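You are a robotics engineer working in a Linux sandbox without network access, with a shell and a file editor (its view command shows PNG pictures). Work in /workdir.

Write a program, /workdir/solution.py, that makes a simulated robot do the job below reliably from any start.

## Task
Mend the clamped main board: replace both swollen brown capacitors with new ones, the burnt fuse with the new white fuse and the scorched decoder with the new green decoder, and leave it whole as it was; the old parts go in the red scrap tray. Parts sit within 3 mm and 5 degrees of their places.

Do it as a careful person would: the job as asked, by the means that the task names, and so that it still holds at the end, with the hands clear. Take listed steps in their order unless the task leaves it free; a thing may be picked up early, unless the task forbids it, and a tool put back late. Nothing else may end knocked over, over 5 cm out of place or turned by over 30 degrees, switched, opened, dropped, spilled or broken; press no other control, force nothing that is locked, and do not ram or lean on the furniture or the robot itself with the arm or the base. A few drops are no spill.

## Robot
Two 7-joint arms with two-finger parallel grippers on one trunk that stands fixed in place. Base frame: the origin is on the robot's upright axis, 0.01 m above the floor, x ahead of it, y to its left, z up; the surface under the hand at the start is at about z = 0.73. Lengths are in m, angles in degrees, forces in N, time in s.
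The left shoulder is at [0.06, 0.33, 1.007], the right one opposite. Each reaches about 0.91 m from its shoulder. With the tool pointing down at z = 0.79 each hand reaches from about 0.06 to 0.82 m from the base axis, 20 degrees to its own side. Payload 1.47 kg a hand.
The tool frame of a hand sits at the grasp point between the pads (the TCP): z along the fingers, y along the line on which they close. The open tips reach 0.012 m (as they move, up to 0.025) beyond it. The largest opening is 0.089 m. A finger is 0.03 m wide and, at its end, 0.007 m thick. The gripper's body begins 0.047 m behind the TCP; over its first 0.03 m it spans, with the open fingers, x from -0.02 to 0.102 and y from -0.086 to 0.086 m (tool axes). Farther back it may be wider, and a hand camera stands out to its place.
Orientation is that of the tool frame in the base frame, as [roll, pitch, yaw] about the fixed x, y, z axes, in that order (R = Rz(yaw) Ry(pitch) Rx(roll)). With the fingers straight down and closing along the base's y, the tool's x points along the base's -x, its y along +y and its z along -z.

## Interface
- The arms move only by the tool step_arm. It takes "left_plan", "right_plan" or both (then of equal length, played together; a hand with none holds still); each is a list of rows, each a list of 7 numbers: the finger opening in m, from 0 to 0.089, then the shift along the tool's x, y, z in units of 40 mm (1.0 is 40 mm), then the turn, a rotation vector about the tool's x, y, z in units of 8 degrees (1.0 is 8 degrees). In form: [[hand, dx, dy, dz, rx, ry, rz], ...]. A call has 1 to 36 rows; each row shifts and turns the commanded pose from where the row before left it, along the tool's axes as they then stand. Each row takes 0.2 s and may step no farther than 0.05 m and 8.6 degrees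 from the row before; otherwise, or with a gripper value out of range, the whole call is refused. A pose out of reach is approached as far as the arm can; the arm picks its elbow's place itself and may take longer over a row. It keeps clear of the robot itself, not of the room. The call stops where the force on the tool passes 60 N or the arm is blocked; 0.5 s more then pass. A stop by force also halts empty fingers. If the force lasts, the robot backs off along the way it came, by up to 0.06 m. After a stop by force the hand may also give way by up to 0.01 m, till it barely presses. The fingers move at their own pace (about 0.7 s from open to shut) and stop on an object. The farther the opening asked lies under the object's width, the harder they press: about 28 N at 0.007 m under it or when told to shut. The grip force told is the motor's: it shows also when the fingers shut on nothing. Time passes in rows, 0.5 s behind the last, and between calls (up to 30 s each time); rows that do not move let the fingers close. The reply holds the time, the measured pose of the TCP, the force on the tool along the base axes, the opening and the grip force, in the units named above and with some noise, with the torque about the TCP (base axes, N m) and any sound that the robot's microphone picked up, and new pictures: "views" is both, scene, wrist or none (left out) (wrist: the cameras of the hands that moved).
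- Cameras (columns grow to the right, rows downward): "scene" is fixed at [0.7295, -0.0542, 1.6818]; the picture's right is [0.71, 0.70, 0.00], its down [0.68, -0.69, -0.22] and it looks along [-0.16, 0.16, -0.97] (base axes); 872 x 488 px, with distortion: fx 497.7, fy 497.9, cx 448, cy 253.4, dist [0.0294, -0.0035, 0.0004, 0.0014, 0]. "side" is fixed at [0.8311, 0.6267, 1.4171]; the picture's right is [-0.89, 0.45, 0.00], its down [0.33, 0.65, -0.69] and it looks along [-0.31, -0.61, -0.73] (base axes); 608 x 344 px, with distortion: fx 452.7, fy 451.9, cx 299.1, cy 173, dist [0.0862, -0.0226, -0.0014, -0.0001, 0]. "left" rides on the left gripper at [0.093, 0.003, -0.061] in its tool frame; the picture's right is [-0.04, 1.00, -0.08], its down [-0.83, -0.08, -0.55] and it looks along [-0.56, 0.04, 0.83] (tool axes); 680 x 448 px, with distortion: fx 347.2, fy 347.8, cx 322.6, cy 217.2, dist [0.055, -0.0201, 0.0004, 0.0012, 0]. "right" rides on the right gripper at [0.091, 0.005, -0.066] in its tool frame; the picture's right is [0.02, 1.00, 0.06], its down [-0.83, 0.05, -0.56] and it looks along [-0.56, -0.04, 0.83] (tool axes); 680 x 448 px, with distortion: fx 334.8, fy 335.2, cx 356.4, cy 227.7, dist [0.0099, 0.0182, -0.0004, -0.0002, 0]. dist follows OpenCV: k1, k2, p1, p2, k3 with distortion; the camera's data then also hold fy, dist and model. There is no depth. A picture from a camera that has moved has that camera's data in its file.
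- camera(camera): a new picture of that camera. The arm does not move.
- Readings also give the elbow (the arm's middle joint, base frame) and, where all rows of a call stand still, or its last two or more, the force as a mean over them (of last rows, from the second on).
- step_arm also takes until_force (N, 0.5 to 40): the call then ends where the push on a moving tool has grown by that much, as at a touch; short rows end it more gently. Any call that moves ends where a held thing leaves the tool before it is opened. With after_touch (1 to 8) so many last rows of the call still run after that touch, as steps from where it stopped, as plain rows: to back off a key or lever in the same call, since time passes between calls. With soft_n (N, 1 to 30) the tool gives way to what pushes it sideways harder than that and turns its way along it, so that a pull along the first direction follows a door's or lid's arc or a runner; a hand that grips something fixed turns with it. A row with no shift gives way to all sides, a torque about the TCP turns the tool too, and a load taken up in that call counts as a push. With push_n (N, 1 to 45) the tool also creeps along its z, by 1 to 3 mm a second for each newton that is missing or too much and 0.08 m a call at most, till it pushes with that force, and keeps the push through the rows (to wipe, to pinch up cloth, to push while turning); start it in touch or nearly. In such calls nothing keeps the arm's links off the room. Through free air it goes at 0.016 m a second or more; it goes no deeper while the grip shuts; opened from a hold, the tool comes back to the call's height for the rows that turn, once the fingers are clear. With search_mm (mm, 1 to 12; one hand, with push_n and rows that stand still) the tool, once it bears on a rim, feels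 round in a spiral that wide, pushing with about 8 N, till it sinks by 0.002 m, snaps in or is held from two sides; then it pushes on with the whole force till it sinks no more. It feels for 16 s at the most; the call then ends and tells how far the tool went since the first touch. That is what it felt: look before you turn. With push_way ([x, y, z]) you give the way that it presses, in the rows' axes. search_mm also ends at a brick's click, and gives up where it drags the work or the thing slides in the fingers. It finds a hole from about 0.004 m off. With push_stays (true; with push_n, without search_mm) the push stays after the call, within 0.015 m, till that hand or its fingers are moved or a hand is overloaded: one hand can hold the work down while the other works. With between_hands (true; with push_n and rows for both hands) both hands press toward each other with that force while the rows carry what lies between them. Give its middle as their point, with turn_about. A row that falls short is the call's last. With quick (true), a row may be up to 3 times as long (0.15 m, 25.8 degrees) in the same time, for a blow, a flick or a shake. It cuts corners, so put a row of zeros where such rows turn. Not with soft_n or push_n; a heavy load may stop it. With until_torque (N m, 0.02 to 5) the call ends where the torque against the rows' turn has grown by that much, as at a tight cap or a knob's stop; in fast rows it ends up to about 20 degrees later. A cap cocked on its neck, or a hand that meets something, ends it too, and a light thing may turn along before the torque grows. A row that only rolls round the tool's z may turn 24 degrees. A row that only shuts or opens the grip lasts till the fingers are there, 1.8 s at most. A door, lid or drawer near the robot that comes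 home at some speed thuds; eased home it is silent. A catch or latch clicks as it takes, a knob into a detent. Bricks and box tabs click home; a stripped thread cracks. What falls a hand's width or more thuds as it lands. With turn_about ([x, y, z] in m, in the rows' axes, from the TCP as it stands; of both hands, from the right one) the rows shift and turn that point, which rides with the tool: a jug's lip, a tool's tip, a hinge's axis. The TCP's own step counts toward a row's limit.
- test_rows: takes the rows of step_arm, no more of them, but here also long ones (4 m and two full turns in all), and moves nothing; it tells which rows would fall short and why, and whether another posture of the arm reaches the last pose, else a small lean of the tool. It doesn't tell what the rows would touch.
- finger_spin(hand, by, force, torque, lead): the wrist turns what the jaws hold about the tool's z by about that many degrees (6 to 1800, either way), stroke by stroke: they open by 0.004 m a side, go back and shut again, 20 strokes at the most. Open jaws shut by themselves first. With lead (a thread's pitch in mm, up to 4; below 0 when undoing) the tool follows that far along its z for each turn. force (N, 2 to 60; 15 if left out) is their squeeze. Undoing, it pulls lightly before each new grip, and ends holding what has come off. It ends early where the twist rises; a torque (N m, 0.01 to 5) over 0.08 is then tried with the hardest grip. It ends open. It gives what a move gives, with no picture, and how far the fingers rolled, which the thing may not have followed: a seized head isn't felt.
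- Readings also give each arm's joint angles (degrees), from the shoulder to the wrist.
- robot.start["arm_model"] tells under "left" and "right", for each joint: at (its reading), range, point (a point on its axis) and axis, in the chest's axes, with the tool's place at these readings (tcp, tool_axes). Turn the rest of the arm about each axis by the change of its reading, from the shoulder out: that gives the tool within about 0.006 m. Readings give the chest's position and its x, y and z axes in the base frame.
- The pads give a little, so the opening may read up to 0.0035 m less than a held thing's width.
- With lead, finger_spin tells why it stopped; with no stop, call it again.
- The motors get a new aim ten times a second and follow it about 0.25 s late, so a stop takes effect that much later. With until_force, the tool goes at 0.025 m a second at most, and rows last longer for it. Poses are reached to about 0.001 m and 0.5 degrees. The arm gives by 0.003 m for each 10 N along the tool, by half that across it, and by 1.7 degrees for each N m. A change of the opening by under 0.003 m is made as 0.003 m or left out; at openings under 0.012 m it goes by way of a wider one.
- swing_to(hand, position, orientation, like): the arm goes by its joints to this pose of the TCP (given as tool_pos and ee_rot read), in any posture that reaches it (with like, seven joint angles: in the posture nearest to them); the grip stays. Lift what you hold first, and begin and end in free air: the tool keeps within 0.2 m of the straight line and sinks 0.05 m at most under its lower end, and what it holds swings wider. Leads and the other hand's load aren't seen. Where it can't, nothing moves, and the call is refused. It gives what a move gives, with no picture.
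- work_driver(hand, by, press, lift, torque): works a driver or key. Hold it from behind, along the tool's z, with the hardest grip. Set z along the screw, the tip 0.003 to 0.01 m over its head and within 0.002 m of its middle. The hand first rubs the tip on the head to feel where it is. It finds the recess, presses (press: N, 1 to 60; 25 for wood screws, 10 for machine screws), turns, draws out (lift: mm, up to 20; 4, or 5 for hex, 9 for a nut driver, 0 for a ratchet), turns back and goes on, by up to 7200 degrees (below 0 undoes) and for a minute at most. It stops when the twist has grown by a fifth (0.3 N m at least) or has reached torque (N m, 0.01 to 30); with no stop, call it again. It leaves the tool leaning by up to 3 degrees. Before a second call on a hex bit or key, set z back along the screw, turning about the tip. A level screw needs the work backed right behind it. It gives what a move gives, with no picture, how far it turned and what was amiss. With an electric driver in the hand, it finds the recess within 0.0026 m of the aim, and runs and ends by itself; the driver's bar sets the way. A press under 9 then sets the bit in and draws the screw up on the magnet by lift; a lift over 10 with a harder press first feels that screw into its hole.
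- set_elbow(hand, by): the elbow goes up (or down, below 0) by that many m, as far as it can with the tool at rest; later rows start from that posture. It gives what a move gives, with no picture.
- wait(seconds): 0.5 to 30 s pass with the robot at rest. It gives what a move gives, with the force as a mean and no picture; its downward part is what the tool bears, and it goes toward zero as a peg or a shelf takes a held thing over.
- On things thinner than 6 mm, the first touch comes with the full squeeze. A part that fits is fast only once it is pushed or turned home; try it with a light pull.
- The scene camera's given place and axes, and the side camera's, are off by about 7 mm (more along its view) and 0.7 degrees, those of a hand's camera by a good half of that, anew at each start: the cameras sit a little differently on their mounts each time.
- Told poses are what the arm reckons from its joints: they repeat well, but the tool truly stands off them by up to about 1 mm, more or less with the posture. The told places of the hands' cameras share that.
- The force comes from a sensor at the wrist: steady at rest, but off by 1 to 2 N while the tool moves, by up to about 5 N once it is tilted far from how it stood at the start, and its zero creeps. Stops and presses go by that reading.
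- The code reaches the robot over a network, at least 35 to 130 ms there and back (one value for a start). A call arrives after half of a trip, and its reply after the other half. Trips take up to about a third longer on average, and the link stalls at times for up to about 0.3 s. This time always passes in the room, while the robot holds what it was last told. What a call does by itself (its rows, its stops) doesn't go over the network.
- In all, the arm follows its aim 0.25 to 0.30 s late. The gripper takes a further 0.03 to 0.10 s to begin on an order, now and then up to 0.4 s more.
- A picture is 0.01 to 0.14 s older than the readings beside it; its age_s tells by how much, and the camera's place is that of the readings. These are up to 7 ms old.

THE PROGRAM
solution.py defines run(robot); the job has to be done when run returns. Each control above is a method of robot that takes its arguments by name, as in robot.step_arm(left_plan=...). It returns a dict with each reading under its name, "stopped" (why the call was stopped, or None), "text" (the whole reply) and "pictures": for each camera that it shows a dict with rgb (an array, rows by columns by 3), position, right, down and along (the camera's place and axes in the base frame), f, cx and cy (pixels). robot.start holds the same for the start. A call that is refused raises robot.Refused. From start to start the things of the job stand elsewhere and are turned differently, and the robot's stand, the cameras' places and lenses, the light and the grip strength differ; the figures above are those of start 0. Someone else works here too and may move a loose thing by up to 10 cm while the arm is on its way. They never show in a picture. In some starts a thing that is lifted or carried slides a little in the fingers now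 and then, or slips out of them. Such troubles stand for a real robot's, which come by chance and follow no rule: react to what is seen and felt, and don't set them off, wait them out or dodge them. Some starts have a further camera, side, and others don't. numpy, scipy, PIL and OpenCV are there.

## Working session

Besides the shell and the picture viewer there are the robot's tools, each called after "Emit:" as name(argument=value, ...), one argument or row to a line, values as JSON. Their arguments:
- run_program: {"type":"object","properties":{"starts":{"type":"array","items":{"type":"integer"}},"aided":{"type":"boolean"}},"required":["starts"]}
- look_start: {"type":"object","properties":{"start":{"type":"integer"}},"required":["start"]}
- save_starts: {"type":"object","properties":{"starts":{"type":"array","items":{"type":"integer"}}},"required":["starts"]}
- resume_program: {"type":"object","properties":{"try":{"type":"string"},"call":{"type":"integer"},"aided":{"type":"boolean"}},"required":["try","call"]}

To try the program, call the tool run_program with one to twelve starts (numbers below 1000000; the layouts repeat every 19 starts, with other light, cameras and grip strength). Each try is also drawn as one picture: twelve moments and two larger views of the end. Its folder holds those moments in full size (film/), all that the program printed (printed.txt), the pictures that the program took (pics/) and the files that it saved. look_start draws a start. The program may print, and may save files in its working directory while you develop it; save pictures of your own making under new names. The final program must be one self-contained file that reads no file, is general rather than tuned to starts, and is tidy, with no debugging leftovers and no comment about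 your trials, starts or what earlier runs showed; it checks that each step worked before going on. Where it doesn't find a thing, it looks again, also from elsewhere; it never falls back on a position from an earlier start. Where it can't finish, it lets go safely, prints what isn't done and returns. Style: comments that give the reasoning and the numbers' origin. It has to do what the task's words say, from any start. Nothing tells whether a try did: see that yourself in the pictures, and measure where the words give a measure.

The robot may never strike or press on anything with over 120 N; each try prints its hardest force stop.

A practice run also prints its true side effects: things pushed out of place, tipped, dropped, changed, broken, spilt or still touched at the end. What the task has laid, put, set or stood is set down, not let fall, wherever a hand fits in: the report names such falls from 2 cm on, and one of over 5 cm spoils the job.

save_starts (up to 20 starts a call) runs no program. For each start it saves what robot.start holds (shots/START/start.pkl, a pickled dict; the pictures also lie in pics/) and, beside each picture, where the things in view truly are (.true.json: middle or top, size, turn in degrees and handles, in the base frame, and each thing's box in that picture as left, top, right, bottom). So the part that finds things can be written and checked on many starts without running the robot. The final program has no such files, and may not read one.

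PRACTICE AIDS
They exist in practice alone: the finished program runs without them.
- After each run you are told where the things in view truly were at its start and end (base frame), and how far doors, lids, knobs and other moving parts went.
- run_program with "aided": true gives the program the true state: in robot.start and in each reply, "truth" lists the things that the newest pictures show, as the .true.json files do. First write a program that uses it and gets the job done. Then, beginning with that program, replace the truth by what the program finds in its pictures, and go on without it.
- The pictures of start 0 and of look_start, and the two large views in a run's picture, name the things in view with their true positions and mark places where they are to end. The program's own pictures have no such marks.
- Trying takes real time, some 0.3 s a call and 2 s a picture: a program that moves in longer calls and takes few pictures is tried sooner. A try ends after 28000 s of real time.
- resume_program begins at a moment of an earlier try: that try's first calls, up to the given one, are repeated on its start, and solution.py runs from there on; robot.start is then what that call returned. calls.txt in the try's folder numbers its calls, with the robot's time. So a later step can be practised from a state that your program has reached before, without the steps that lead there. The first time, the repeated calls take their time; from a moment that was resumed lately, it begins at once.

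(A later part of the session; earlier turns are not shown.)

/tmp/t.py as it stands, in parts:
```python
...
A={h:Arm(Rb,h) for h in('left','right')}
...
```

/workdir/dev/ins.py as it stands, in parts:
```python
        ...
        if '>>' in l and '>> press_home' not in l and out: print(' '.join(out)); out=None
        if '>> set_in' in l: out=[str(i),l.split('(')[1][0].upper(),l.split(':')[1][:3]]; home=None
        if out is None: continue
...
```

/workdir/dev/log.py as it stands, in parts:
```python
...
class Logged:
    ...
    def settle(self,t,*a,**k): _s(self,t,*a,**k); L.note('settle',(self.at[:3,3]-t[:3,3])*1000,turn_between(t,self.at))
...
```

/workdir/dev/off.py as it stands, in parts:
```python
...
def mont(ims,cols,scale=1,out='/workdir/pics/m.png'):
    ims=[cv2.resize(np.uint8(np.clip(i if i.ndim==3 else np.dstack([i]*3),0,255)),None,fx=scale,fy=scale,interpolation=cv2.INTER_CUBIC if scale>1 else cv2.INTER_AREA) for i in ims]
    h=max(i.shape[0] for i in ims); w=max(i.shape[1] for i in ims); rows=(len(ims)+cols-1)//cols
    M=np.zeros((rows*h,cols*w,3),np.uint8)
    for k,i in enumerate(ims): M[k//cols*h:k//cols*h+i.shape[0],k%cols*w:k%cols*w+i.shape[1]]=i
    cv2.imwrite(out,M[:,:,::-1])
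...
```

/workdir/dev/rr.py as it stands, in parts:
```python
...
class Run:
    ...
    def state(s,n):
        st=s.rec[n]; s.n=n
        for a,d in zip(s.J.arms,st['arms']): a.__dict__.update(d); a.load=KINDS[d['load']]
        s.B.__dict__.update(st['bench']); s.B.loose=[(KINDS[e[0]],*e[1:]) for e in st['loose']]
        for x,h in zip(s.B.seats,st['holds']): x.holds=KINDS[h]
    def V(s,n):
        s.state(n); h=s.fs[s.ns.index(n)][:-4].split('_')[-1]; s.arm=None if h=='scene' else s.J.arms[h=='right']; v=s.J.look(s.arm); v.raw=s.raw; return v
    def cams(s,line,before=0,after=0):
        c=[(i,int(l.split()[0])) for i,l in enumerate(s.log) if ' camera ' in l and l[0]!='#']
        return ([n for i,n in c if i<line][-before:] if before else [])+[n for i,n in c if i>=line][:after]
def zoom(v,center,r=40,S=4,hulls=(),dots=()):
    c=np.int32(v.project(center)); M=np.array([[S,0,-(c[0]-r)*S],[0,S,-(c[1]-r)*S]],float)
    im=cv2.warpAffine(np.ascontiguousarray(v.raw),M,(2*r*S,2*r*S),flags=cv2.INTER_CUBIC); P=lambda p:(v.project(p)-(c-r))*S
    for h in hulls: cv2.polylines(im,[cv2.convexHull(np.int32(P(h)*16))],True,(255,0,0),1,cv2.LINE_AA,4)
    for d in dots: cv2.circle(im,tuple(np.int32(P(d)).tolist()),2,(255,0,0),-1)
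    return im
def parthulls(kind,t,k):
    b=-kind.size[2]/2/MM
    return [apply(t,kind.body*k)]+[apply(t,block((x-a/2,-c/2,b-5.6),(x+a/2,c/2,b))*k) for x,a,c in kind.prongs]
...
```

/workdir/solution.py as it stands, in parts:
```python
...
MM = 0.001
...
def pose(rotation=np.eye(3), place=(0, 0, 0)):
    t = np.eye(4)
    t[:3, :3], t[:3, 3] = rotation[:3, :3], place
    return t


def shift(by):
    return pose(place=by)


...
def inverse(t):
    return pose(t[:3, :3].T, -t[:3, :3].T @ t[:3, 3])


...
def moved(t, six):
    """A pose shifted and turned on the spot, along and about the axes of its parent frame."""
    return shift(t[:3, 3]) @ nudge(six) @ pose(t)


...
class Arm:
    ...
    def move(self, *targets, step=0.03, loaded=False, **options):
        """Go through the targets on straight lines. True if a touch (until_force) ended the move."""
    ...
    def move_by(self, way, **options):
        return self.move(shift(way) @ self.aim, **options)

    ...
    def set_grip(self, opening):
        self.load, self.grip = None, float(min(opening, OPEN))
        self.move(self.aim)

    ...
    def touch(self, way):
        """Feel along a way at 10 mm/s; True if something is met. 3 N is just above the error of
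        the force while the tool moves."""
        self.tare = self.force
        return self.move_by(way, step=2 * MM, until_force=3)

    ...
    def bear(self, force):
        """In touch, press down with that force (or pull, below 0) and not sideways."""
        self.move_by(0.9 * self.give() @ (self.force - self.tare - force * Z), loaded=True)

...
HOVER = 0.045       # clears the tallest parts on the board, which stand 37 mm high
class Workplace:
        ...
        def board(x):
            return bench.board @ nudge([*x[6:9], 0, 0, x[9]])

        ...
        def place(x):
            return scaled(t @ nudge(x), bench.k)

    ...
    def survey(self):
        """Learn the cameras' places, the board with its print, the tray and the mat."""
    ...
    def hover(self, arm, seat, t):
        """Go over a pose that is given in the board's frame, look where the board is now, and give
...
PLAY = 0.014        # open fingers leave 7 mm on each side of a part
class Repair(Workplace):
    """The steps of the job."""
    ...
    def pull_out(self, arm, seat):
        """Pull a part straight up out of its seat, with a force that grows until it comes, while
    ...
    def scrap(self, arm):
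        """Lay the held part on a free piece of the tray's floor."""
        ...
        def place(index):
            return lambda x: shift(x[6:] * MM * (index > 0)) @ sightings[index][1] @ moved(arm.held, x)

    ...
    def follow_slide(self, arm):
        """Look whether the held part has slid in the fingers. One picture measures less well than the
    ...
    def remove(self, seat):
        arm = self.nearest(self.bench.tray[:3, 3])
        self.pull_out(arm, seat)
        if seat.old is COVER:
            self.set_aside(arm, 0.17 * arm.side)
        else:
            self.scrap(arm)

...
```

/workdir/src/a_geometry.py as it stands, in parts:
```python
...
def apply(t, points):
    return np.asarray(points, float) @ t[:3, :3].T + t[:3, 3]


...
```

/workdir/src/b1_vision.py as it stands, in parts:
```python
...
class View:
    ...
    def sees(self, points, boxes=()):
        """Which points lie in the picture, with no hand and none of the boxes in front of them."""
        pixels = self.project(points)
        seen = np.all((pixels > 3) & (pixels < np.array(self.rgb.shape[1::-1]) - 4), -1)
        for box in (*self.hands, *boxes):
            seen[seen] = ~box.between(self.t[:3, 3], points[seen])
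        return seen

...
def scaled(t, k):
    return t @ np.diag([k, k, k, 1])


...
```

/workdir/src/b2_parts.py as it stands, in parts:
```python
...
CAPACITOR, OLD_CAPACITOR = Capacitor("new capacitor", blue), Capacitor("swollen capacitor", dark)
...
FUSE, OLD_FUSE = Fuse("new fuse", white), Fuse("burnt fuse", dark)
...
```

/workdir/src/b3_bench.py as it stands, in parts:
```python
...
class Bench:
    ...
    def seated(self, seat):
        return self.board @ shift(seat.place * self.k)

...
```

View /workdir/pics/m.png

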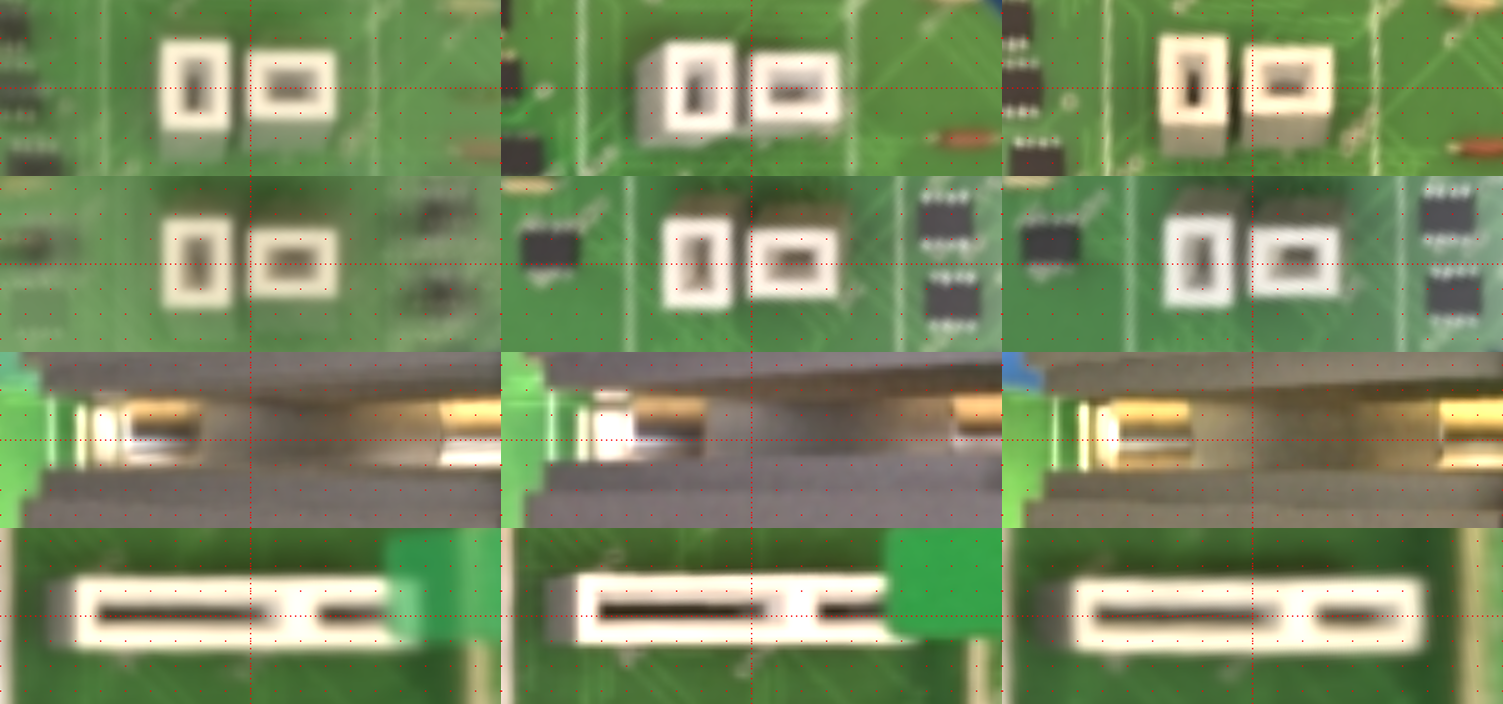

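```bash
cd /workdir && ./sec 014_start5 set_in 8 | tail -9;  ./sec 014_start5 press_home 3 | tail -9; ./sec 014_start8 press_home 1 | tail -5; ./sec 014_start3 inspect 3 | tail -5; cat > dev/x1.py <<'E'

def probe(self,seat,grid_x,grid_y):
    arm=self.arms[1]; B=self.bench; keep={}
    c=arm.close_on
    def close(*a): c(*a); keep['home']=inverse(B.board)@arm.at
    arm.close_on=close; self.pull_out(arm,seat); del arm.close_on
    home=self.hover(arm,seat,keep['home']); f=open('probe.txt','a'); R=B.board[:3,:3]
    def off(): return '(%.1f %.1f %.1f|%d)'%(*((arm.at[:3,3]-home[:3,3])@R/MM),arm.force[2]-arm.tare[2])
    def wiggle(a,turns=2):
        c=arm.aim; arm.move(*[shift(a*MM*np.array([np.cos(u),np.sin(u),0]))@c for u in np.arange(6*turns)*np.pi/3],c,loaded=True)
    print('#',seat.old.name,file=f)
    ref=shift(R[:,1]*np.sign(seat.place[1])*(seat.old.size[1]/2+5.5*MM)*B.k)@home
    arm.move(shift(.012*Z)@ref); arm.settle(shift(.003*Z)@ref); arm.touch(-.008*Z); print('ref',off(),file=f); arm.bear(2.5); print('ref',off(),file=f); arm.move(shift(.012*Z)@ref,step=.005)
    for x,y,yaw in zip(grid_x,grid_y,[0]*(len(grid_x)-2)+[3,-5]):
        t=moved(shift(R@[x*MM,y*MM,0])@home,[0,0,0,0,0,yaw]); arm.settle(shift(.009*Z)@t); arm.tare=arm.force; arm.heard=''
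        o=[x,y,yaw,arm.move_by(-.0095*Z,step=1.2*MM,until_force=2.5),off()]
        arm.bear(3); o+=[off()]; wiggle(1.3); o+=['w',off()]; arm.bear(4); wiggle(2); o+=['w',off()]; arm.bear(6); wiggle(2); o+=['w',off(),arm.heard]
        print(*o,file=f); f.flush()
        if 'snap' in arm.heard: seat.holds=seat.old; arm.set_grip(arm.width+PLAY); arm.move_by(HOVER*Z); arm.close_on=close; self.pull_out(arm,seat); del arm.close_on; home=self.hover(arm,seat,keep['home']); continue
        arm.bear(0); arm.move(pose(home,[*arm.at[:2,3],home[2,3]+.01]),step=.004,loaded=True)
    arm.move(shift(.012*Z)@ref); arm.settle(shift(.003*Z)@ref); arm.touch(-.008*Z); print('ref',off(),file=f); arm.move(shift(HOVER*Z)@home); self.follow_slide(arm); f.close()
    self.scrap(arm)
def mend(self):
    self.survey(); B=self.bench
    gx=[0,0,.6,-.6,0,0,1.2,-1.2,0,0,1.8,0,0,0]; gy=[0,0,0,0,.6,-.6,0,0,1.2,-1.2,0,-1.8,0,0]
    probe(self,B.capacitors[0],gx,gy)
    self.remove(B.cover); probe(self,B.decoder,gx,gy)
Repair.mend=mend
E
cat src/*.py dev/x1.py dev/log.py > solution.py
```

```text
607 L 14 [618.3 -145.5 828.9] F [-0.5 -0.4 -0.2] 
860:# settle [0 -0.4 0.5] [0 -0.2 -0.1]
608 L 8 until_=3 [618.8 -146 818.7] F [1.1 -3.2 -1.5] TOUCH 
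609 L 1 [618.8 -146 818.3] F [1.5 -2.4 0.6] 
610 L 1 [618.5 -145.9 816.6] F [1.7 -3 2.7] 
611 L 1 [618.3 -145.9 816.1] F [1.2 -1.3 5.1] 
612 L 1 [618.2 -145.6 816] F [1.7 -2.6 8.9] 
613 L 1 [618.6 -146.1 816.2] F [-1.7 1.3 4.6] 
867:# set_in -> True 0.5s
868:# >> press_home (left seat:decoder)
614 L 1 [618.7 -146 816.3] F [-0.6 -0.4 -0.2] 
615 L 3 [618.1 -146.9 822.6] F [-0.7 -0.5 -0.2] 
871:# FAILED in press_home the left arm did not get there (out of reach)
186 R 1 [658.8 57 830.9] F [-2.5 -2.3 17.9] 
187 R 1 [657.5 55.5 830.1] F [3.1 1 22.4] 
188 R 1 [657.2 55.4 830.1] F [3.5 1.4 29] 
189 R 1 [658.1 55.4 831] F [0 0 1.9] the arm was blocked 
253:# FAILED in press_home the right arm did not get there ( the arm was blocked; the commanded pose is now the measured one)
761: self.attempt(self.fit_new, bench.decoder)
762: ~~~~~~~~~~~~^^^^^^^^^^^^^^^^^^^^^^^^^^^^^
763: File "solution.py", line 1698, in attempt
764: step(*arguments)
765: ~~~~^^^^^^^^^^^^
```

Emit:
run_program(
  starts=[3,5],
  aided=true,
)

```text
start 3: the program ran to its end; ended at 1240 s after 737 calls; force stops 0; side effects: none; picture: runs/015_start3/film.png
truly, at the start (base frame, m): clamped main board middle [0.6, -0.016, 0.771], turned -88.0 degrees; new blue capacitor middle [0.682, 0.216, 0.763], turned -125.0 degrees; new blue capacitor middle [0.706, 0.153, 0.755], turned 25.0 degrees; new white fuse middle [0.5, 0.207, 0.755], turned 71.0 degrees; new green decoder middle [0.507, -0.041, 0.756], turned 0.0 degrees; tin shield cover middle [0.619, -0.062, 0.795], turned -88.0 degrees; swollen brown capacitor middle [0.57, 0.048, 0.796], turned -88.0 degrees; swollen brown capacitor middle [0.627, 0.05, 0.796], turned -88.0 degrees; burnt fuse middle [0.562, -0.015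, 0.786], turned -88.0 degrees; red scrap tray top [0.622, -0.264, 0.756], turned -88.0 degrees; red scrap tray middle [0.622, -0.264, 0.767], turned -88.0 degrees; slate work mat middle [0.59, -0.023, 0.754], turned -88.0 degrees
truly, at the end (base frame, m): clamped main board middle [0.597, -0.016, 0.771], turned -88.0 degrees; new blue capacitor middle [0.682, 0.216, 0.763], turned -125.0 degrees; new blue capacitor middle [0.706, 0.153, 0.755], turned 25.0 degrees; new white fuse middle [0.5, 0.207, 0.755], turned 71.0 degrees; new green decoder middle [0.507, -0.041, 0.756], turned 0.0 degrees; tin shield cover middle [0.428, -0.094, 0.761], turned -8.0 degrees; swollen brown capacitor middle [0.568, 0.049, 0.796], turned -88.0 degrees; swollen brown capacitor middle [0.65, -0.278, 0.767], turned -128.0 degrees; burnt fuse middle [0.56, -0.015, 0.786], turned -88.0 degrees; scorched decoder middle [0.607, -0.243, 0.76], turned -69.0 degrees; red scrap tray top [0.621, -0.264, 0.756], turned -88.0 degrees; red scrap tray middle [0.621, -0.264, 0.767], turned -88.0 degrees; slate work mat middle [0.59, -0.023, 0.754], turned -88.0 degrees; blue cloth middle [0.581, -0.535, 0.765], its own corners [[0.712, -0.579, 0.745], [0.665, -0.505, 0.745], [0.515, -0.474, 0.745], [0.452, -0.619, 0.766]], 28% lying open

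start 5: the program ran to its end; ended at 891 s after 497 calls; force stops 0; side effects: none; picture: runs/015_start5/film.png
truly, at the start (base frame, m): clamped main board middle [0.604, -0.097, 0.769], turned -87.0 degrees; new blue capacitor middle [0.702, 0.081, 0.761], turned 175.0 degrees; new blue capacitor middle [0.757, 0.146, 0.754], turned 167.0 degrees; new white fuse middle [0.56, 0.212, 0.754], turned -111.0 degrees; new green decoder middle [0.542, 0.102, 0.755], turned 58.0 degrees; tin shield cover middle [0.623, -0.142, 0.792], turned -87.0 degrees; swollen brown capacitor middle [0.574, -0.036, 0.793], turned -87.0 degrees; swollen brown capacitor middle [0.629, -0.033, 0.793], turned -87.0 degrees; burnt fuse middle [0.568, -0.097, 0.784], turned -87.0 degrees; red scrap tray top [0.606, -0.297, 0.755], turned -94.0 degrees; red scrap tray middle [0.606, -0.297, 0.766], turned -94.0 degrees; slate work mat middle [0.601, -0.062, 0.752], turned -95.0 degrees
truly, at the end (base frame, m): clamped main board middle [0.601, -0.098, 0.769], turned -88.0 degrees; new blue capacitor middle [0.7, 0.081, 0.761], turned 165.0 degrees; new blue capacitor middle [0.757, 0.146, 0.754], turned 167.0 degrees; new white fuse middle [0.56, 0.212, 0.754], turned -111.0 degrees; new green decoder middle [0.542, 0.102, 0.755], turned 58.0 degrees; tin shield cover middle [0.432, -0.097, 0.76], turned 33.0 degrees; swollen brown capacitor middle [0.572, -0.036, 0.793], turned -88.0 degrees; swollen brown capacitor middle [0.587, -0.298, 0.766], turned -57.0 degrees; burnt fuse middle [0.565, -0.098, 0.784], turned -88.0 degrees; scorched decoder middle [0.624, -0.283, 0.759], turned -7.0 degrees; red scrap tray top [0.606, -0.297, 0.755], turned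 -95.0 degrees; red scrap tray middle [0.606, -0.297, 0.766], turned -95.0 degrees; slate work mat middle [0.601, -0.062, 0.752], turned -95.0 degrees; blue cloth middle [0.545, -0.557, 0.764], its own corners [[0.671, -0.613, 0.744], [0.631, -0.535, 0.744], [0.485, -0.49, 0.744], [0.409, -0.629, 0.765]], 28% lying open
```

```bash
cd /workdir && cat runs/015*/probe.txt | sed 's/True //; s/-0\.0/0/g; s/0\.0/0/g'
```

```text
# swollen capacitor
ref (-0.4 17.7 -0.5|0)
ref (-0.4 17.7 -0.5|2)
0 0 0 (-0.4 0.3 6.5|0) (-0.3 0.2 6.6|1) w (0.4 -0.2 6.3|2) w (0.3 0 5.5|2) w (0.2 0 5.2|4) 
0 0 0 (0 0 7.1|0) (0.2 0 7.0|1) w (0.9 -0.3 6.5|2) w (1.1 -0.7 5.5|2) w (1.2 -0.9 5.2|5) 
0.6 0 0 (0.9 -0.4 6.3|0) (1.1 -0.6 6.3|1) w (1.3 -0.9 6.0|3) w (1.5 -1.1 5.5|3) w (1.5 -1.1 5.2|5) 
-0.6 0 0 (0 0.3 6.2|0) (0 0.3 6.2|2) w (0 -0.8 5.8|3) w (0.3 -1.1 5.4|3) w (0.5 -0.9 5.1|4) 
0 0.6 0 (-0.5 0.3 6.6|0) (-0.4 0.2 6.7|1) w (-0.2 0 6.1|2) w (0.2 -0.1 5.8|3) w (0.3 -0.2 5.4|4) 
0 -0.6 0 (0.2 0.1 6.2|0) (0.3 -0.1 6.3|1) w (0.5 -0.3 6.2|2) w (0.6 -0.7 5.5|2) w (0.6 -0.8 5.3|4) 
1.2 0 0 (1.1 -0.6 6.4|0) (1.2 -0.7 6.4|1) w (1.3 -1.0 6.0|2) w (1.0 -0.9 5.5|2) w (1.0 -0.9 5.2|4) 
-1.2 0 0 (-0.3 0.1 6.4|0) (-0.3 0.1 6.4|2) w (-0.2 -0.2 6.0|2) w (-0.1 -0.3 5.3|2) w (0.1 -0.5 5.1|3) 
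0 1.2 0 (0 1.9 5.8|0) (-0.6 0.4 6.0|2) w (-0.4 0.5 5.8|3) w (0 0.3 5.2|3) w (0.1 0.2 5.0|4) 
0 -1.2 0 (0.2 0 6.1|0) (0.3 -0.3 6.5|1) w (0.3 -0.5 5.9|2) w (0.2 -0.3 5.6|3) w (0.4 -0.3 5.2|3) 
1.8 0 0 (1.2 -0.3 5.9|0) (1.3 -0.7 6.0|2) w (1.3 -1.2 5.7|3) w (1.3 -1.1 5.5|3) w (1.5 -0.6 5.1|4) 
0 -1.8 0 (0.6 -0.5 6.7|0) (0.7 -0.8 6.9|1) w (0.9 -1.0 6.3|1) w (0.8 -0.8 5.9|2) w (1.2 -1.2 5.3|3) 
0 0 3 (-0.4 -0.1 6.8|0) (-0.2 -0.2 6.8|1) w (0.3 -0.3 5.7|2) w (0.3 -0.4 5.5|3) w (0.3 -0.8 5.0|3) 
0 0 -5 (-0.3 0 6.6|0) (-0.1 -0.2 6.4|2) w (0.3 -0.6 6.0|1) w (0.1 -0.5 5.2|2) w (0.1 -0.5 4.8|5) 
ref (0.4 18.1 -1.0|0)
# scorched decoder
ref (0.2 11.5 -0.6|0)
ref (0.7 11.0 -0.5|2)
0 0 0 (0 0.1 1.3|0) (0.4 -0.4 1.2|2) w (0.4 -0.5 1.2|2) w (0 0.2 0.1|1) w (0.1 0 0.1|4) snap
0 0 0 (0.1 0.1 1.4|0) (0.2 -0.1 1.3|2) w (0.4 -0.2 1.3|2) w (0 0.2 0|2) w (0.1 0.1 0|4) snap
0.6 0 0 (0.2 0.2 1.2|0) (0.4 -0.3 1.1|1) w (0.4 -0.3 0.9|2) w (0.2 -0.1 0|2) w (0.2 0 0|4) snap
-0.6 0 0 (-0.5 0.2 1.1|0) (-0.5 -0.2 1.1|0) w (-0.2 -0.2 0.9|3) w (-0.5 -0.1 1.0|2) w (-0.2 0.1 -0.1|3) snap
0 0.6 0 (-0.3 0.5 1.3|0) (0 0.3 1.2|2) w (0.2 -0.1 1.1|3) w (0.2 -0.1 1.1|3) w (-0.1 0.1 0.1|2) snap
0 -0.6 0 (-0.2 0 1.1|1) (0.3 -0.3 1.1|1) w (0.3 -0.3 1.1|2) w (-0.2 0 1.0|3) w (-0.1 0 0|4) snap
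1.2 0 0 (0.2 0.1 1.3|0) (0.3 0 1.2|1) w (0.3 0 1.1|2) w (0.2 0.5 1.1|3) w (0.2 0.2 -0.2|3) snap
-1.2 0 0 (0.1 0.6 2.8|0) (0 0.3 2.1|0) w (0 0.3 1.8|0) w (0.3 0.3 -0.2|0) w (0.4 0.2 -0.2|3) snap
0 1.2 0 (-0.4 0.5 1.2|0) (-0.3 0.5 1.1|2) w (0.2 0.1 0.9|3) w (0 0.1 -0.1|3) w (0.1 0.1 -0.1|3) snap
0 -1.2 0 (0 -0.4 4.8|0) (0.5 -0.3 4.7|1) w (0.9 -0.3 4.0|0) w (0.5 0 2.5|0) w (0.7 0.1 0.9|3) 
1.8 0 0 (0.7 0.1 2.8|-1) (0.6 0 1.7|0) w (0.7 0 2.1|0) w (0.7 0 1.0|1) w (0.4 0.3 -0.1|1) snap
0 -1.8 0 (0.2 -0.3 4.1|0) (0.4 -0.9 5.2|2) w (0.6 -0.7 4.3|1) w (0.3 -0.4 3.1|0) w (0.1 -0.3 1.1|3) 
0 0 3 (-0.4 0.2 4.9|0) (0 0 5.0|1) w (0.6 -0.3 4.8|2) w (0.7 -0.1 4.9|4) w (0.7 -0.2 4.8|4) 
0 0 -5 (0.2 0.5 6.2|0) (0.9 -0.7 5.5|3) w (1.1 -0.5 5.5|2) w (1.2 -0.4 5.4|2) w (1.3 -0.5 5.3|4) 
ref (0.4 12.9 -0.5|0)
# swollen capacitor
ref (-0.1 17.4 -0.4|0)
ref (0.1 16.5 -0.6|1)
0 0 0 (-0.1 0.2 6.6|0) (0 -0.2 6.7|1) w (0 -0.1 6.4|1) w (0 -0.1 6.1|2) w (-0.1 -0.1 6.0|3) 
0 0 0 (-0.2 -0.3 6.7|0) (-0.1 -0.4 6.8|2) w (0 -0.5 6.6|2) w (-0.1 -0.5 6.4|2) w (0 -0.5 6.0|4) 
0.6 0 0 (-0.1 -0.1 7.5|0) (0.1 -0.2 7.2|2) w (0.2 -0.4 7.0|1) w (-0.1 -0.4 6.4|4) w (-0.1 -0.6 6.1|3) 
-0.6 0 0 (-0.2 -0.3 7.5|0) (-0.2 -0.5 7.4|1) w (0 -0.7 6.6|2) w (-0.1 -0.4 6.3|3) w (0.1 -0.6 6.1|4) 
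0 0.6 0 (-0.2 0.6 7.1|0) (-0.1 0.4 7.0|1) w (-0.1 0.5 6.8|3) w (-0.1 0.4 6.6|3) w (0 0.6 6.2|4) 
0 -0.6 0 (-0.1 0.3 7.1|0) (-0.2 0.4 7.0|1) w (-0.1 0.3 7.0|2) w (-0.1 0.3 6.7|3) w (0 0.3 6.2|4) 
1.2 0 0 (0.4 0.6 6.9|0) (0.4 0.6 6.9|1) w (0.3 0.5 6.6|2) w (0.4 0.8 6.5|3) w (0.5 0.3 6.2|3) 
-1.2 0 0 (-0.1 0.4 6.9|0) (0.3 0.3 6.9|1) w (0.4 0.3 6.6|2) w (0.4 0.6 6.3|3) w (0.3 0.6 6.0|4) 
0 1.2 0 (0.2 0.3 7.1|0) (0.2 0.3 6.9|2) w (0.4 0.1 6.6|2) w (0.3 0.2 6.4|3) w (0.4 -0.1 6.1|3) 
0 -1.2 0 (0 0.2 6.8|0) (-0.1 0 6.9|1) w (0 -0.1 6.5|1) w (0 0.1 6.4|2) w (0.1 -0.3 5.8|4) 
1.8 0 0 (2.2 0.1 6.1|0) (2.3 -0.7 5.9|2) w (3.0 -0.9 6.2|3) w (3.1 -0.5 6.2|4) w (4.2 -0.8 6.0|5) 
0 -1.8 0 (-0.4 -1.5 7.4|0) (-0.3 -1.6 7.3|1) w (-1.0 -2.8 6.4|3) w (-1.1 -2.9 6.5|3) w (-1.0 -3.1 6.0|3) 
0 0 3 (-0.2 0 6.2|0) (-0.1 -0.3 6.1|2) w (-0.7 -1.4 5.7|2) w (-0.8 -2.4 5.6|5) w (-0.6 -3.0 5.5|4) 
0 0 -5 (0.1 0.1 6.0|0) (0.3 -0.3 5.9|2) w (-0.7 -1.3 5.9|4) w (-0.8 -1.4 5.9|3) w (-0.9 -1.4 5.6|5) 
ref (-0.2 17.3 -0.4|0)
# scorched decoder
ref (-0.2 10.8 -1.0|0)
ref (0.1 10.2 -1.1|2)
0 0 0 (-0.2 0.2 0.9|0) (-0.1 0.1 0.9|1) w (0 0 0.8|2) w (-0.2 0.6 0.8|4) w (-0.2 0.1 0.8|5) 
0 0 0 (0 0.4 1.1|0) (0.1 0.1 1.0|3) w (0.2 0 1.0|2) w (0.1 0.3 1.0|3) w (0.1 0 1.0|4) 
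0.6 0 0 (0.1 0.2 3.2|0) (0.2 -0.1 3.4|1) w (0 -0.1 2.2|0) w (0.1 0.3 1.0|0) w (0.2 -0.2 0.9|3) 
-0.6 0 0 (-0.3 0.2 1.2|0) (-0.2 -0.1 1.1|3) w (0.2 -0.2 1.1|3) w (-0.3 -0.1 1.1|2) w (0 -0.1 1.0|6) 
0 0.6 0 (-0.1 0.4 1.1|0) (0.1 -0.1 1.0|1) w (0.1 -0.1 1.0|3) w (0.2 0 1.0|2) w (0.2 -0.1 0.9|5) 
0 -0.6 0 (-0.1 -0.1 3.0|0) (-0.1 -0.2 2.8|1) w (0 -0.5 2.5|0) w (0.4 -0.1 1.0|2) w (0.4 -0.3 0.9|4) 
1.2 0 0 (0.5 -0.1 3.6|0) (0.4 -0.4 3.3|2) w (0.7 -0.3 2.2|0) w (0.6 -0.9 1.5|0) w (0.6 -1.2 1.0|3) 
-1.2 0 0 (-0.5 -0.7 3.2|0) (0 -1.0 1.4|0) w (0.1 -0.9 1.0|0) w (0.3 -1.3 1.0|2) w (0.3 -1.3 1.0|4) 
0 1.2 0 (-0.1 1.8 5.7|0) (0.1 1.4 5.7|3) w (1.3 0 4.2|1) w (0.6 -0.9 1.5|0) w (0.6 -1.4 0.9|3) 
0 -1.2 0 (0.3 -1.0 0.8|0) (0.5 -1.3 0.7|1) w (0.8 -1.3 0.7|3) w (0.7 -1.3 0.7|4) w (0.8 -1.5 0.6|5) 
1.8 0 0 (1.5 0.4 5.8|0) (1.5 -0.5 4.7|0) w (1.5 -0.8 4.6|1) w (0.8 -1.5 3.1|0) w (0.7 -2.4 1.1|1) 
0 -1.8 0 (0.3 -1.6 0.9|0) (0.4 -1.9 0.8|1) w (0.8 -1.8 0.8|4) w (1.0 -2.0 0.9|2) w (1.0 -2.1 0.8|5) 
0 0 3 (-0.2 0.2 5.6|0) (0 -0.6 5.6|2) w (1.4 -1.8 4.5|3) w (1.6 -2.1 4.5|3) w (1.5 -2.1 4.5|6) 
0 0 -5 (0.5 0.2 5.7|0) (0 -0.4 5.7|3) w (-0.1 -1.1 5.7|4) w (1.3 -1.9 4.7|3) w (1.5 -2.0 4.7|5) 
ref (-0.2 10.1 -0.9|0)
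```

```bash
cd /workdir/dev && cat > i3.py <<'E'
from rr import *
ims=[]
for name in('015_start3','015_start5'):
    r=Run(name); i=[i for i,l in enumerate(r.log) if 'pop' in l][0]; ns=r.cams(i,1,2); print([l for l in r.log if 'follow_slide' in l][0], r.log[i-1][:70],r.log[i])
    v=r.V(ns[0]); t=r.B.seated(r.B.capacitors[0]); k=r.B.k
    def H(t): return parthulls(CAPACITOR,t,k)[:1]+[apply(t,np.array([[-8*np.cos(a),8*np.sin(a),z] for z in(-11,11)])*k*MM) for a in np.radians([-22.5,22.5])]+[apply(t,np.array([[-a,-b,11],[a,b,11]])*k*MM) for a,b in((6,0),(0,6))]
    ims.append(zoom(v,t[:3,3],40,5,H(t)))
    for n in ns[1:]: v=r.V(n); t=r.arm.at@r.arm.held; ims.append(zoom(v,t[:3,3],66,3,H(t)))
mont(ims,3)
E
python i3.py
```

```text
#   fit follow_slide [0.8 -0.0 0.3 -0.1 1.6 -0.0] 1.00 71 102.9 st L 1  [579.0 89.7 795.1] F [0.8 -0.8 26.0] w 0.0   72 104.5 st R 1  [626.2 47.4 835.3] F [0.2 0.1 -0.1] w 21.5  pop
#   fit follow_slide [0.5 -0.1 0.3 0.1 5.2 -0.0] 1.00 69 96.1 st R 1  [628.7 -32.5 824.8] F [-2.5 -0.4 -19.7] w 20.8   70 96.9 st L 1  [567.5 5.6 792.3] F [4.9 -2.7 32.0] w 0.0  pop
```

View /workdir/pics/m.png

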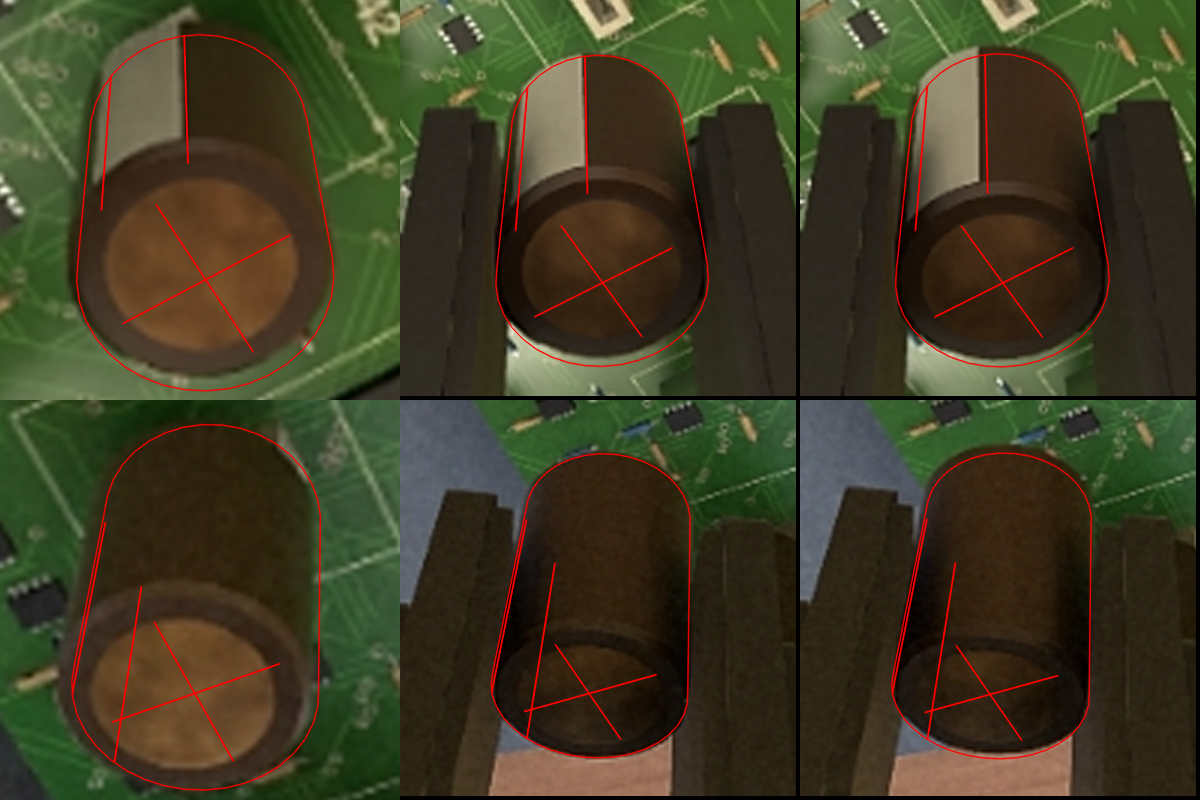

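```bash
cd /workdir && sed -i "s/if '>> set_in' in l:/if '>> set_in' in l or '>> push_in' in l:/" dev/ins.py && echo "    if out: print(' '.join(out))" >> dev/ins.py && python dev/ins.py 013 | head -9; ls runs; sed -n 1,77p dev/e8.py | grep -v "^$" | head -5; for d in runs/00[5-9]* runs/010*; do echo $d $(grep -c snap $d/printed.txt) $(ls $d | tr '\n' ' '); done
```

```text
== 013_start1
261 L cap T5.1@0 5.1@3 S(0.3,-1.7)3.5@4 3.5@7 3.2@12 2.5@15 1.4@22 0.9@27 -5.9@25SNAP(-1.0,1.2) -5.6@12
375 L cap T4.2@0 4.2@2 S(0.4,-0.1)0.7@6 0.6@7 0.6@12 0.4@17 -2.8@19SNAP(-1.0,1.0) -2.9@6
710 R dec FAIL
791 L dec FAIL
== 013_start2
354 R cap T3.2@0 S(0.6,1.0)-1.3@0SNAP(0.6,1.0)
464 L cap T6.9@0 S(-0.0,0.7)0.2@0SNAP(-0.0,0.7)
== 013_start3
002_start0
003_start0
004_start0
005_start0
005_start4
005_start7
006_start4
007_start4
008_start4
009_start4
010_start4
011_start20
011_start25
011_start30
011_start31
011_start36
012_start4
013_start1
013_start2
013_start3
014_start1
014_start2
014_start3
014_start5
014_start6
014_start8
015_start3
015_start5
def thing(r,name): return [t for t in r['truth'] if t['name']==name and 'centre' in t]
def give(A):
    out=unit((A.at[:3,3]-A.shoulder)*[1,1,0]); return (0.7*np.eye(3)+0.4*(np.outer(out,Z)+np.outer(Z,out)))*MM
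def bear(A,f): A.move(shift(0.9*give(A)@(A.force-A.tare-f*Z))@A.aim,loaded=True); A.robot.note('lag',(A.at[:3,3]-A.aim[:3,3])*1000)
def dither(A,t): A.move(*[shift(np.ones(3)*f*MM)@t for f in(0,1.6,1.6,-1.2,-1.2,.9,.9,-.6,-.6,.3,.3,0)])
runs/005_start0 0 calL0.pkl calL1.pkl calL2.pkl calL3.pkl calL4.pkl calL5.pkl calR0.pkl calR1.pkl calR2.pkl calR3.pkl calR4.pkl calR5.pkl calls.txt fL15.pkl fL30.pkl fL45.pkl fL60.pkl fL75.pkl fL89.pkl fR15.pkl fR30.pkl fR45.pkl fR60.pkl fR75.pkl fR89.pkl film film.png g0.pkl g1.pkl g2.pkl pics printed.txt solution.py
runs/005_start4 0 calL0.pkl calL1.pkl calL2.pkl calL3.pkl calL4.pkl calL5.pkl calR0.pkl calR1.pkl calR2.pkl calR3.pkl calR4.pkl calR5.pkl calls.txt fL15.pkl fL30.pkl fL45.pkl fL60.pkl fL75.pkl fL89.pkl fR15.pkl fR30.pkl fR45.pkl fR60.pkl fR75.pkl fR89.pkl film film.png pics printed.txt solution.py
runs/005_start7 0 calL0.pkl calL1.pkl calL2.pkl calL3.pkl calL4.pkl calL5.pkl calR0.pkl calR1.pkl calR2.pkl calR3.pkl calR4.pkl calR5.pkl calls.txt fL15.pkl fL30.pkl fL45.pkl fL60.pkl fL75.pkl fL89.pkl fR15.pkl fR30.pkl fR45.pkl fR60.pkl fR75.pkl fR89.pkl film film.png pics printed.txt solution.py
runs/006_start4 1 calls.txt film film.png log.txt pics printed.txt solution.py
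runs/007_start4 0 calls.txt film film.png log.txt pics printed.txt solution.py stiff.pkl
runs/008_start4 0 calls.txt film film.png log.txt out.txt pics printed.txt solution.py
runs/009_start4 0 calls.txt film film.png log.txt out.txt pics printed.txt solution.py
runs/010_start4 0 calls.txt coverheld_right.pkl film film.png log.txt out.txt pics printed.txt solution.py
```

```bash
cd /workdir && cut -c1-330 runs/008_start4/out.txt | sed 's/  */ /g' | head -14; echo;  cut -c1-260 runs/009_start4/out.txt | sed 's/  */ /g' | head -12; python - <<'E'
import sys; sys.path.insert(0,'dev')
from rr import *
ims=[]
for a in('014_start2:244','014_start8:350','014_start1:419'):
    name,line=a.split(':'); r=Run(name); ns=r.cams(int(line),6,0)
    v=r.V(ns[0]); r.state(ns[1]); A=[a for a in r.J.arms if a.load][0]; t=A.at@A.held; ims.append(zoom(v,apply(t,-.016*Z),40,5))
    v=r.V(ns[4]); A=[a for a in r.J.arms if a.load][0]; t=A.at@A.held; ims.append(zoom(v,apply(t,-.016*Z),40,5))
mont(ims[::2]+ims[1::2],3)
E
```

```text
grasp [ 0. -0.2 0.1] 0.0212

grasp [-0.4 -0.5 0.2] 0.0212
 pulled -13.2 pop 0.0212 [ 4.8 3.7 15.9] [0.8 0.3 0.3]
TRIAL [0, 0] 0 touch 6.2 [5.8 5.1 4.5 3.4 2.5 0. ] end [ 0.5 -1.5 0. ] snap [ 3.7 3.1 17.4]
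 pulled -12.7 pop 0.0212 [ 6.9 3.8 19.8] [ 0.4 -0.3 1. ]
TRIAL [1, 0] 0 touch 6.2 [6.1 6.1 6. 6. 6. 6. ] end [ 1.8 -1.4 6. ] [ 0.5 1. 23.1]
 pulled -0.1 0.0212 [ 3. 2.1 11. ] [ 0. -0.3 0. ]
TRIAL [0, 1] 0 touch 5.5 [5.5 5.2 4.5 3.5 0.5] end [0.1 0.4 0.5] snap [ 2.4 2.4 13. ]
 pulled -12.7 pop 0.0212 [3.4 1.1 9.7] [ 0. -0.1 0.2]
TRIAL [-1.6, 0] 0 touch 6.0 [6.1 6.1 6.1 6.1 6. 5.9] end [-0.1 -2.2 5.9] [ 1. 0.7 21.8]
 pulled -0.3 0.0212 [ 1.3 3. 10.2] [-0.1 -0.5 -0.3]
TRIAL [0, -1.6] 0 touch 6.0 [ 5.8 5.7 -0.4 -0.5 -0.4 -0.5] end [ 2.6 -6.1 -0.5] [ 0.2 0.9 21.8]
 pulled 0 0.0212 [-1.8 1.6 6.1] [ 0.2 -0.5 0. ]
```

View /workdir/pics/m.png

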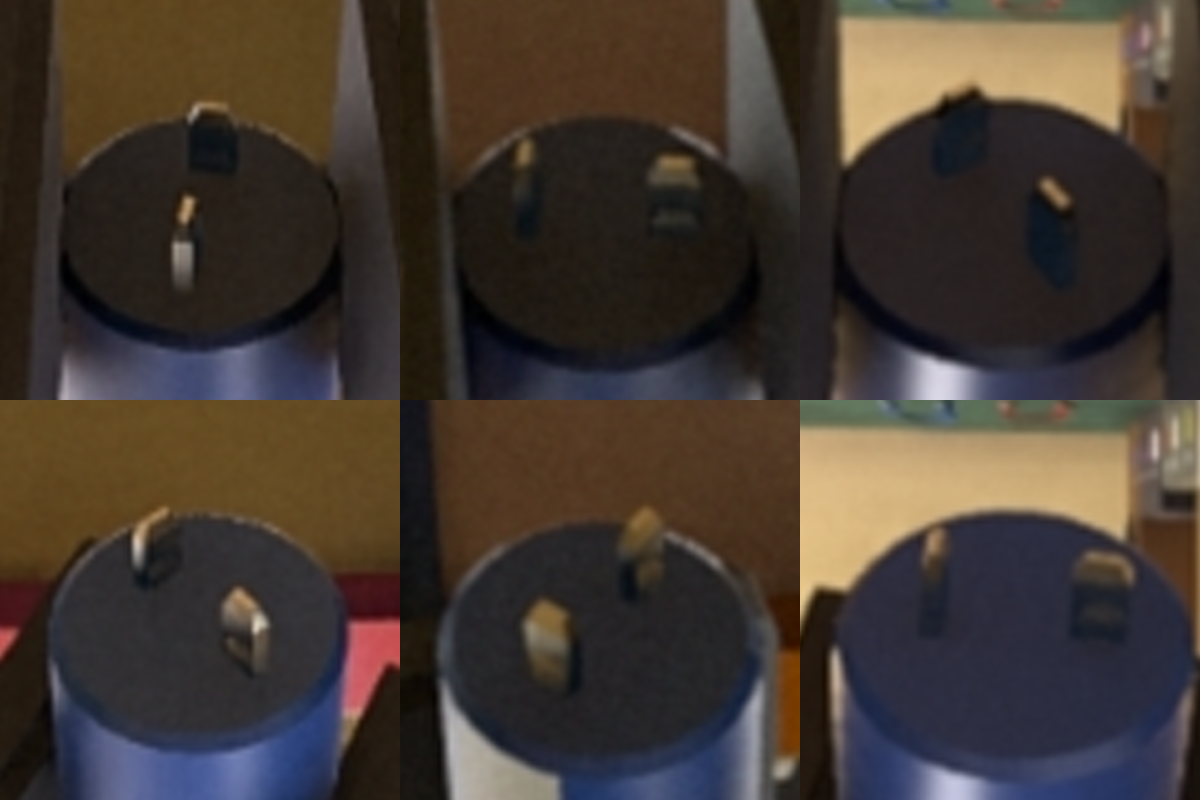

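```bash
cd /workdir && python - <<'E'
import sys; sys.path.insert(0,'dev')
from rr import *
ims=[]
for name in('014_start8','014_start3','014_start6'):
    r=Run(name); c=[]
    for n in r.ns:
        r.state(n)
        if r.B.fuse.holds is (FUSE if '3' in name else None):
            v=r.V(n); p=r.B.seated(r.B.fuse)[:3,3]
            if v.sees(p+np.array([[0,.016,.005],[0,-.016,.005]])).all(): c.append((np.linalg.norm(v.t[:3,3]-p),n))
    for d,n in sorted(c)[:3 if '8' in name else 2 if '6' in name else 1]:
        v=r.V(n); T=scaled(r.B.seated(r.B.fuse),r.B.k); R=int(9/d); ims.append(cv2.resize(zoom(v,T[:3,3],R,6,dots=apply(T,np.array([[-12,0,0],[0,0,0],[12,0,0]])*MM)),(400,400))); print(name,n,round(d,2))
mont(ims,3)
E
./sec 014_start5 set_in 8 | head -4; grep -n -B7 "FAILED in inspect" runs/014_start3/log.txt | cut -c1-140;  grep -n -B4 "FAILED in.*upper arm" runs/014_start1/log.txt | cut -c1-170; grep -n -B7 "no longer" runs/014_start6/log.txt | grep -E ">>|fit|camera" | cut -c1-150 | head -9; grep -n "choose_grip\|examine ->" runs/014_start8/log.txt | sed -n 7,10p | cut -c1-150
```

```text
014_start8 540 0.16
014_start8 539 0.16
014_start8 320 0.18
014_start3 475 0.1
014_start6 507 0.18
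014_start6 506 0.18
851:# >> set_in (left seat:decoder)
603 sw L 0 [618.5 -143.5 879.8] F [-0.6 -0.4 -0.4] [38 60 -1 41 9 73 130] 
604 L 2 [618.8 -143.5 860.7] F [-0.3 -0.2 -0.6] 
854:605 camera left
732-515 850.5 st L 1 until_=4 [429.0 41.4 878.6] F [-0.1 -0.4 -0.5] w 21.8  
733-516 851.7 st L 1  [429.2 41.6 878.8] F [-1.1 -1.5 -0.3] w 8.2  
734-517 852.9 st R 1  [430.6 0.3 866.6] F [0.6 0.0 0.1] w 88.9  
735-# hand_over -> left 0.3s
736-# >> inspect (left)
737-518 camera left
738-519 856.4 st L 15  [430.4 40.2 880.3] F [-0.1 -0.4 -0.4] w 8.2  
739:# FAILED in inspect the left arm did not get there (out of reach)
557-389 620.0 st R 2  [429.9 -0.1 882.1] F [-0.5 -0.1 -0.6] w 88.9  
558-390 622.2 sw R 0  [349.7 -380.6 970.2] F [-0.6 0.6 -0.8] w 88.9 [-9 -35 0 148 0 67 -9]  
559-# >> set_in (left seat:capacitor)
560-391 624.2 sw L 0  [435.2 67.1 935.3] F [-1.4 0.1 -1.7] w 21.6 [113 -92 -78 137 -70 60 -171] stopped (left hand): the arm was blocked (upper arm on something outside) 
561:# FAILED in set_in the left arm was stopped (stopped (left hand): the arm was blocked (upper arm on something outside); the commanded pose is now the measured one)
181-# >> pick_up (new capacitor T([791.0 -214.6 755.1] [-90.0 68.0 173.0]) right Grip(T([785.9 -210.3 775.8] [165.0 -0.0 83.0]) 20.9 c1.0) 0.014)
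186-141 camera right
187-#   fit pick_up [-0.4 0.1 -0.1 -0.0 0.0 0.8] 0.05
477-# >> pick_up (new capacitor T([409.2 -90.0 751.2] [98.0 29.0 130.0]) left Grip(T([395.7 -99.9 770.8] [-180.0 -7.0 -144.0]) 20.9 c0.8) 0.014)
482-335 camera left
483-#   fit pick_up [1.1 -0.8 0.3 0.0 -0.0 -0.7] 0.28
693-# >> pick_up (new fuse T([666.6 -301.3 755.7] [-0.0 0.0 49.0]) right Grip(T([676.7 -289.5 781.2] [180.0 -20.0 49.0]) 5.9 c1.0) 0.014)
698-469 camera right
699-#   fit pick_up [1.1 -0.1 -0.1 -0.0 0.0 -2.0] 0.15
303:# examine -> T([480.1 50.0 744.9] [90.0 -14.0 -98.0]) 2.0s
304:# choose_grip -> (right Grip(T([498.0 47.6 762.5] [180.0 -0.0 -8.0]) 19.6 c0.9) 0.014) 0.0s
440:# examine -> None 1.8s
464:# examine -> None 1.8s
```

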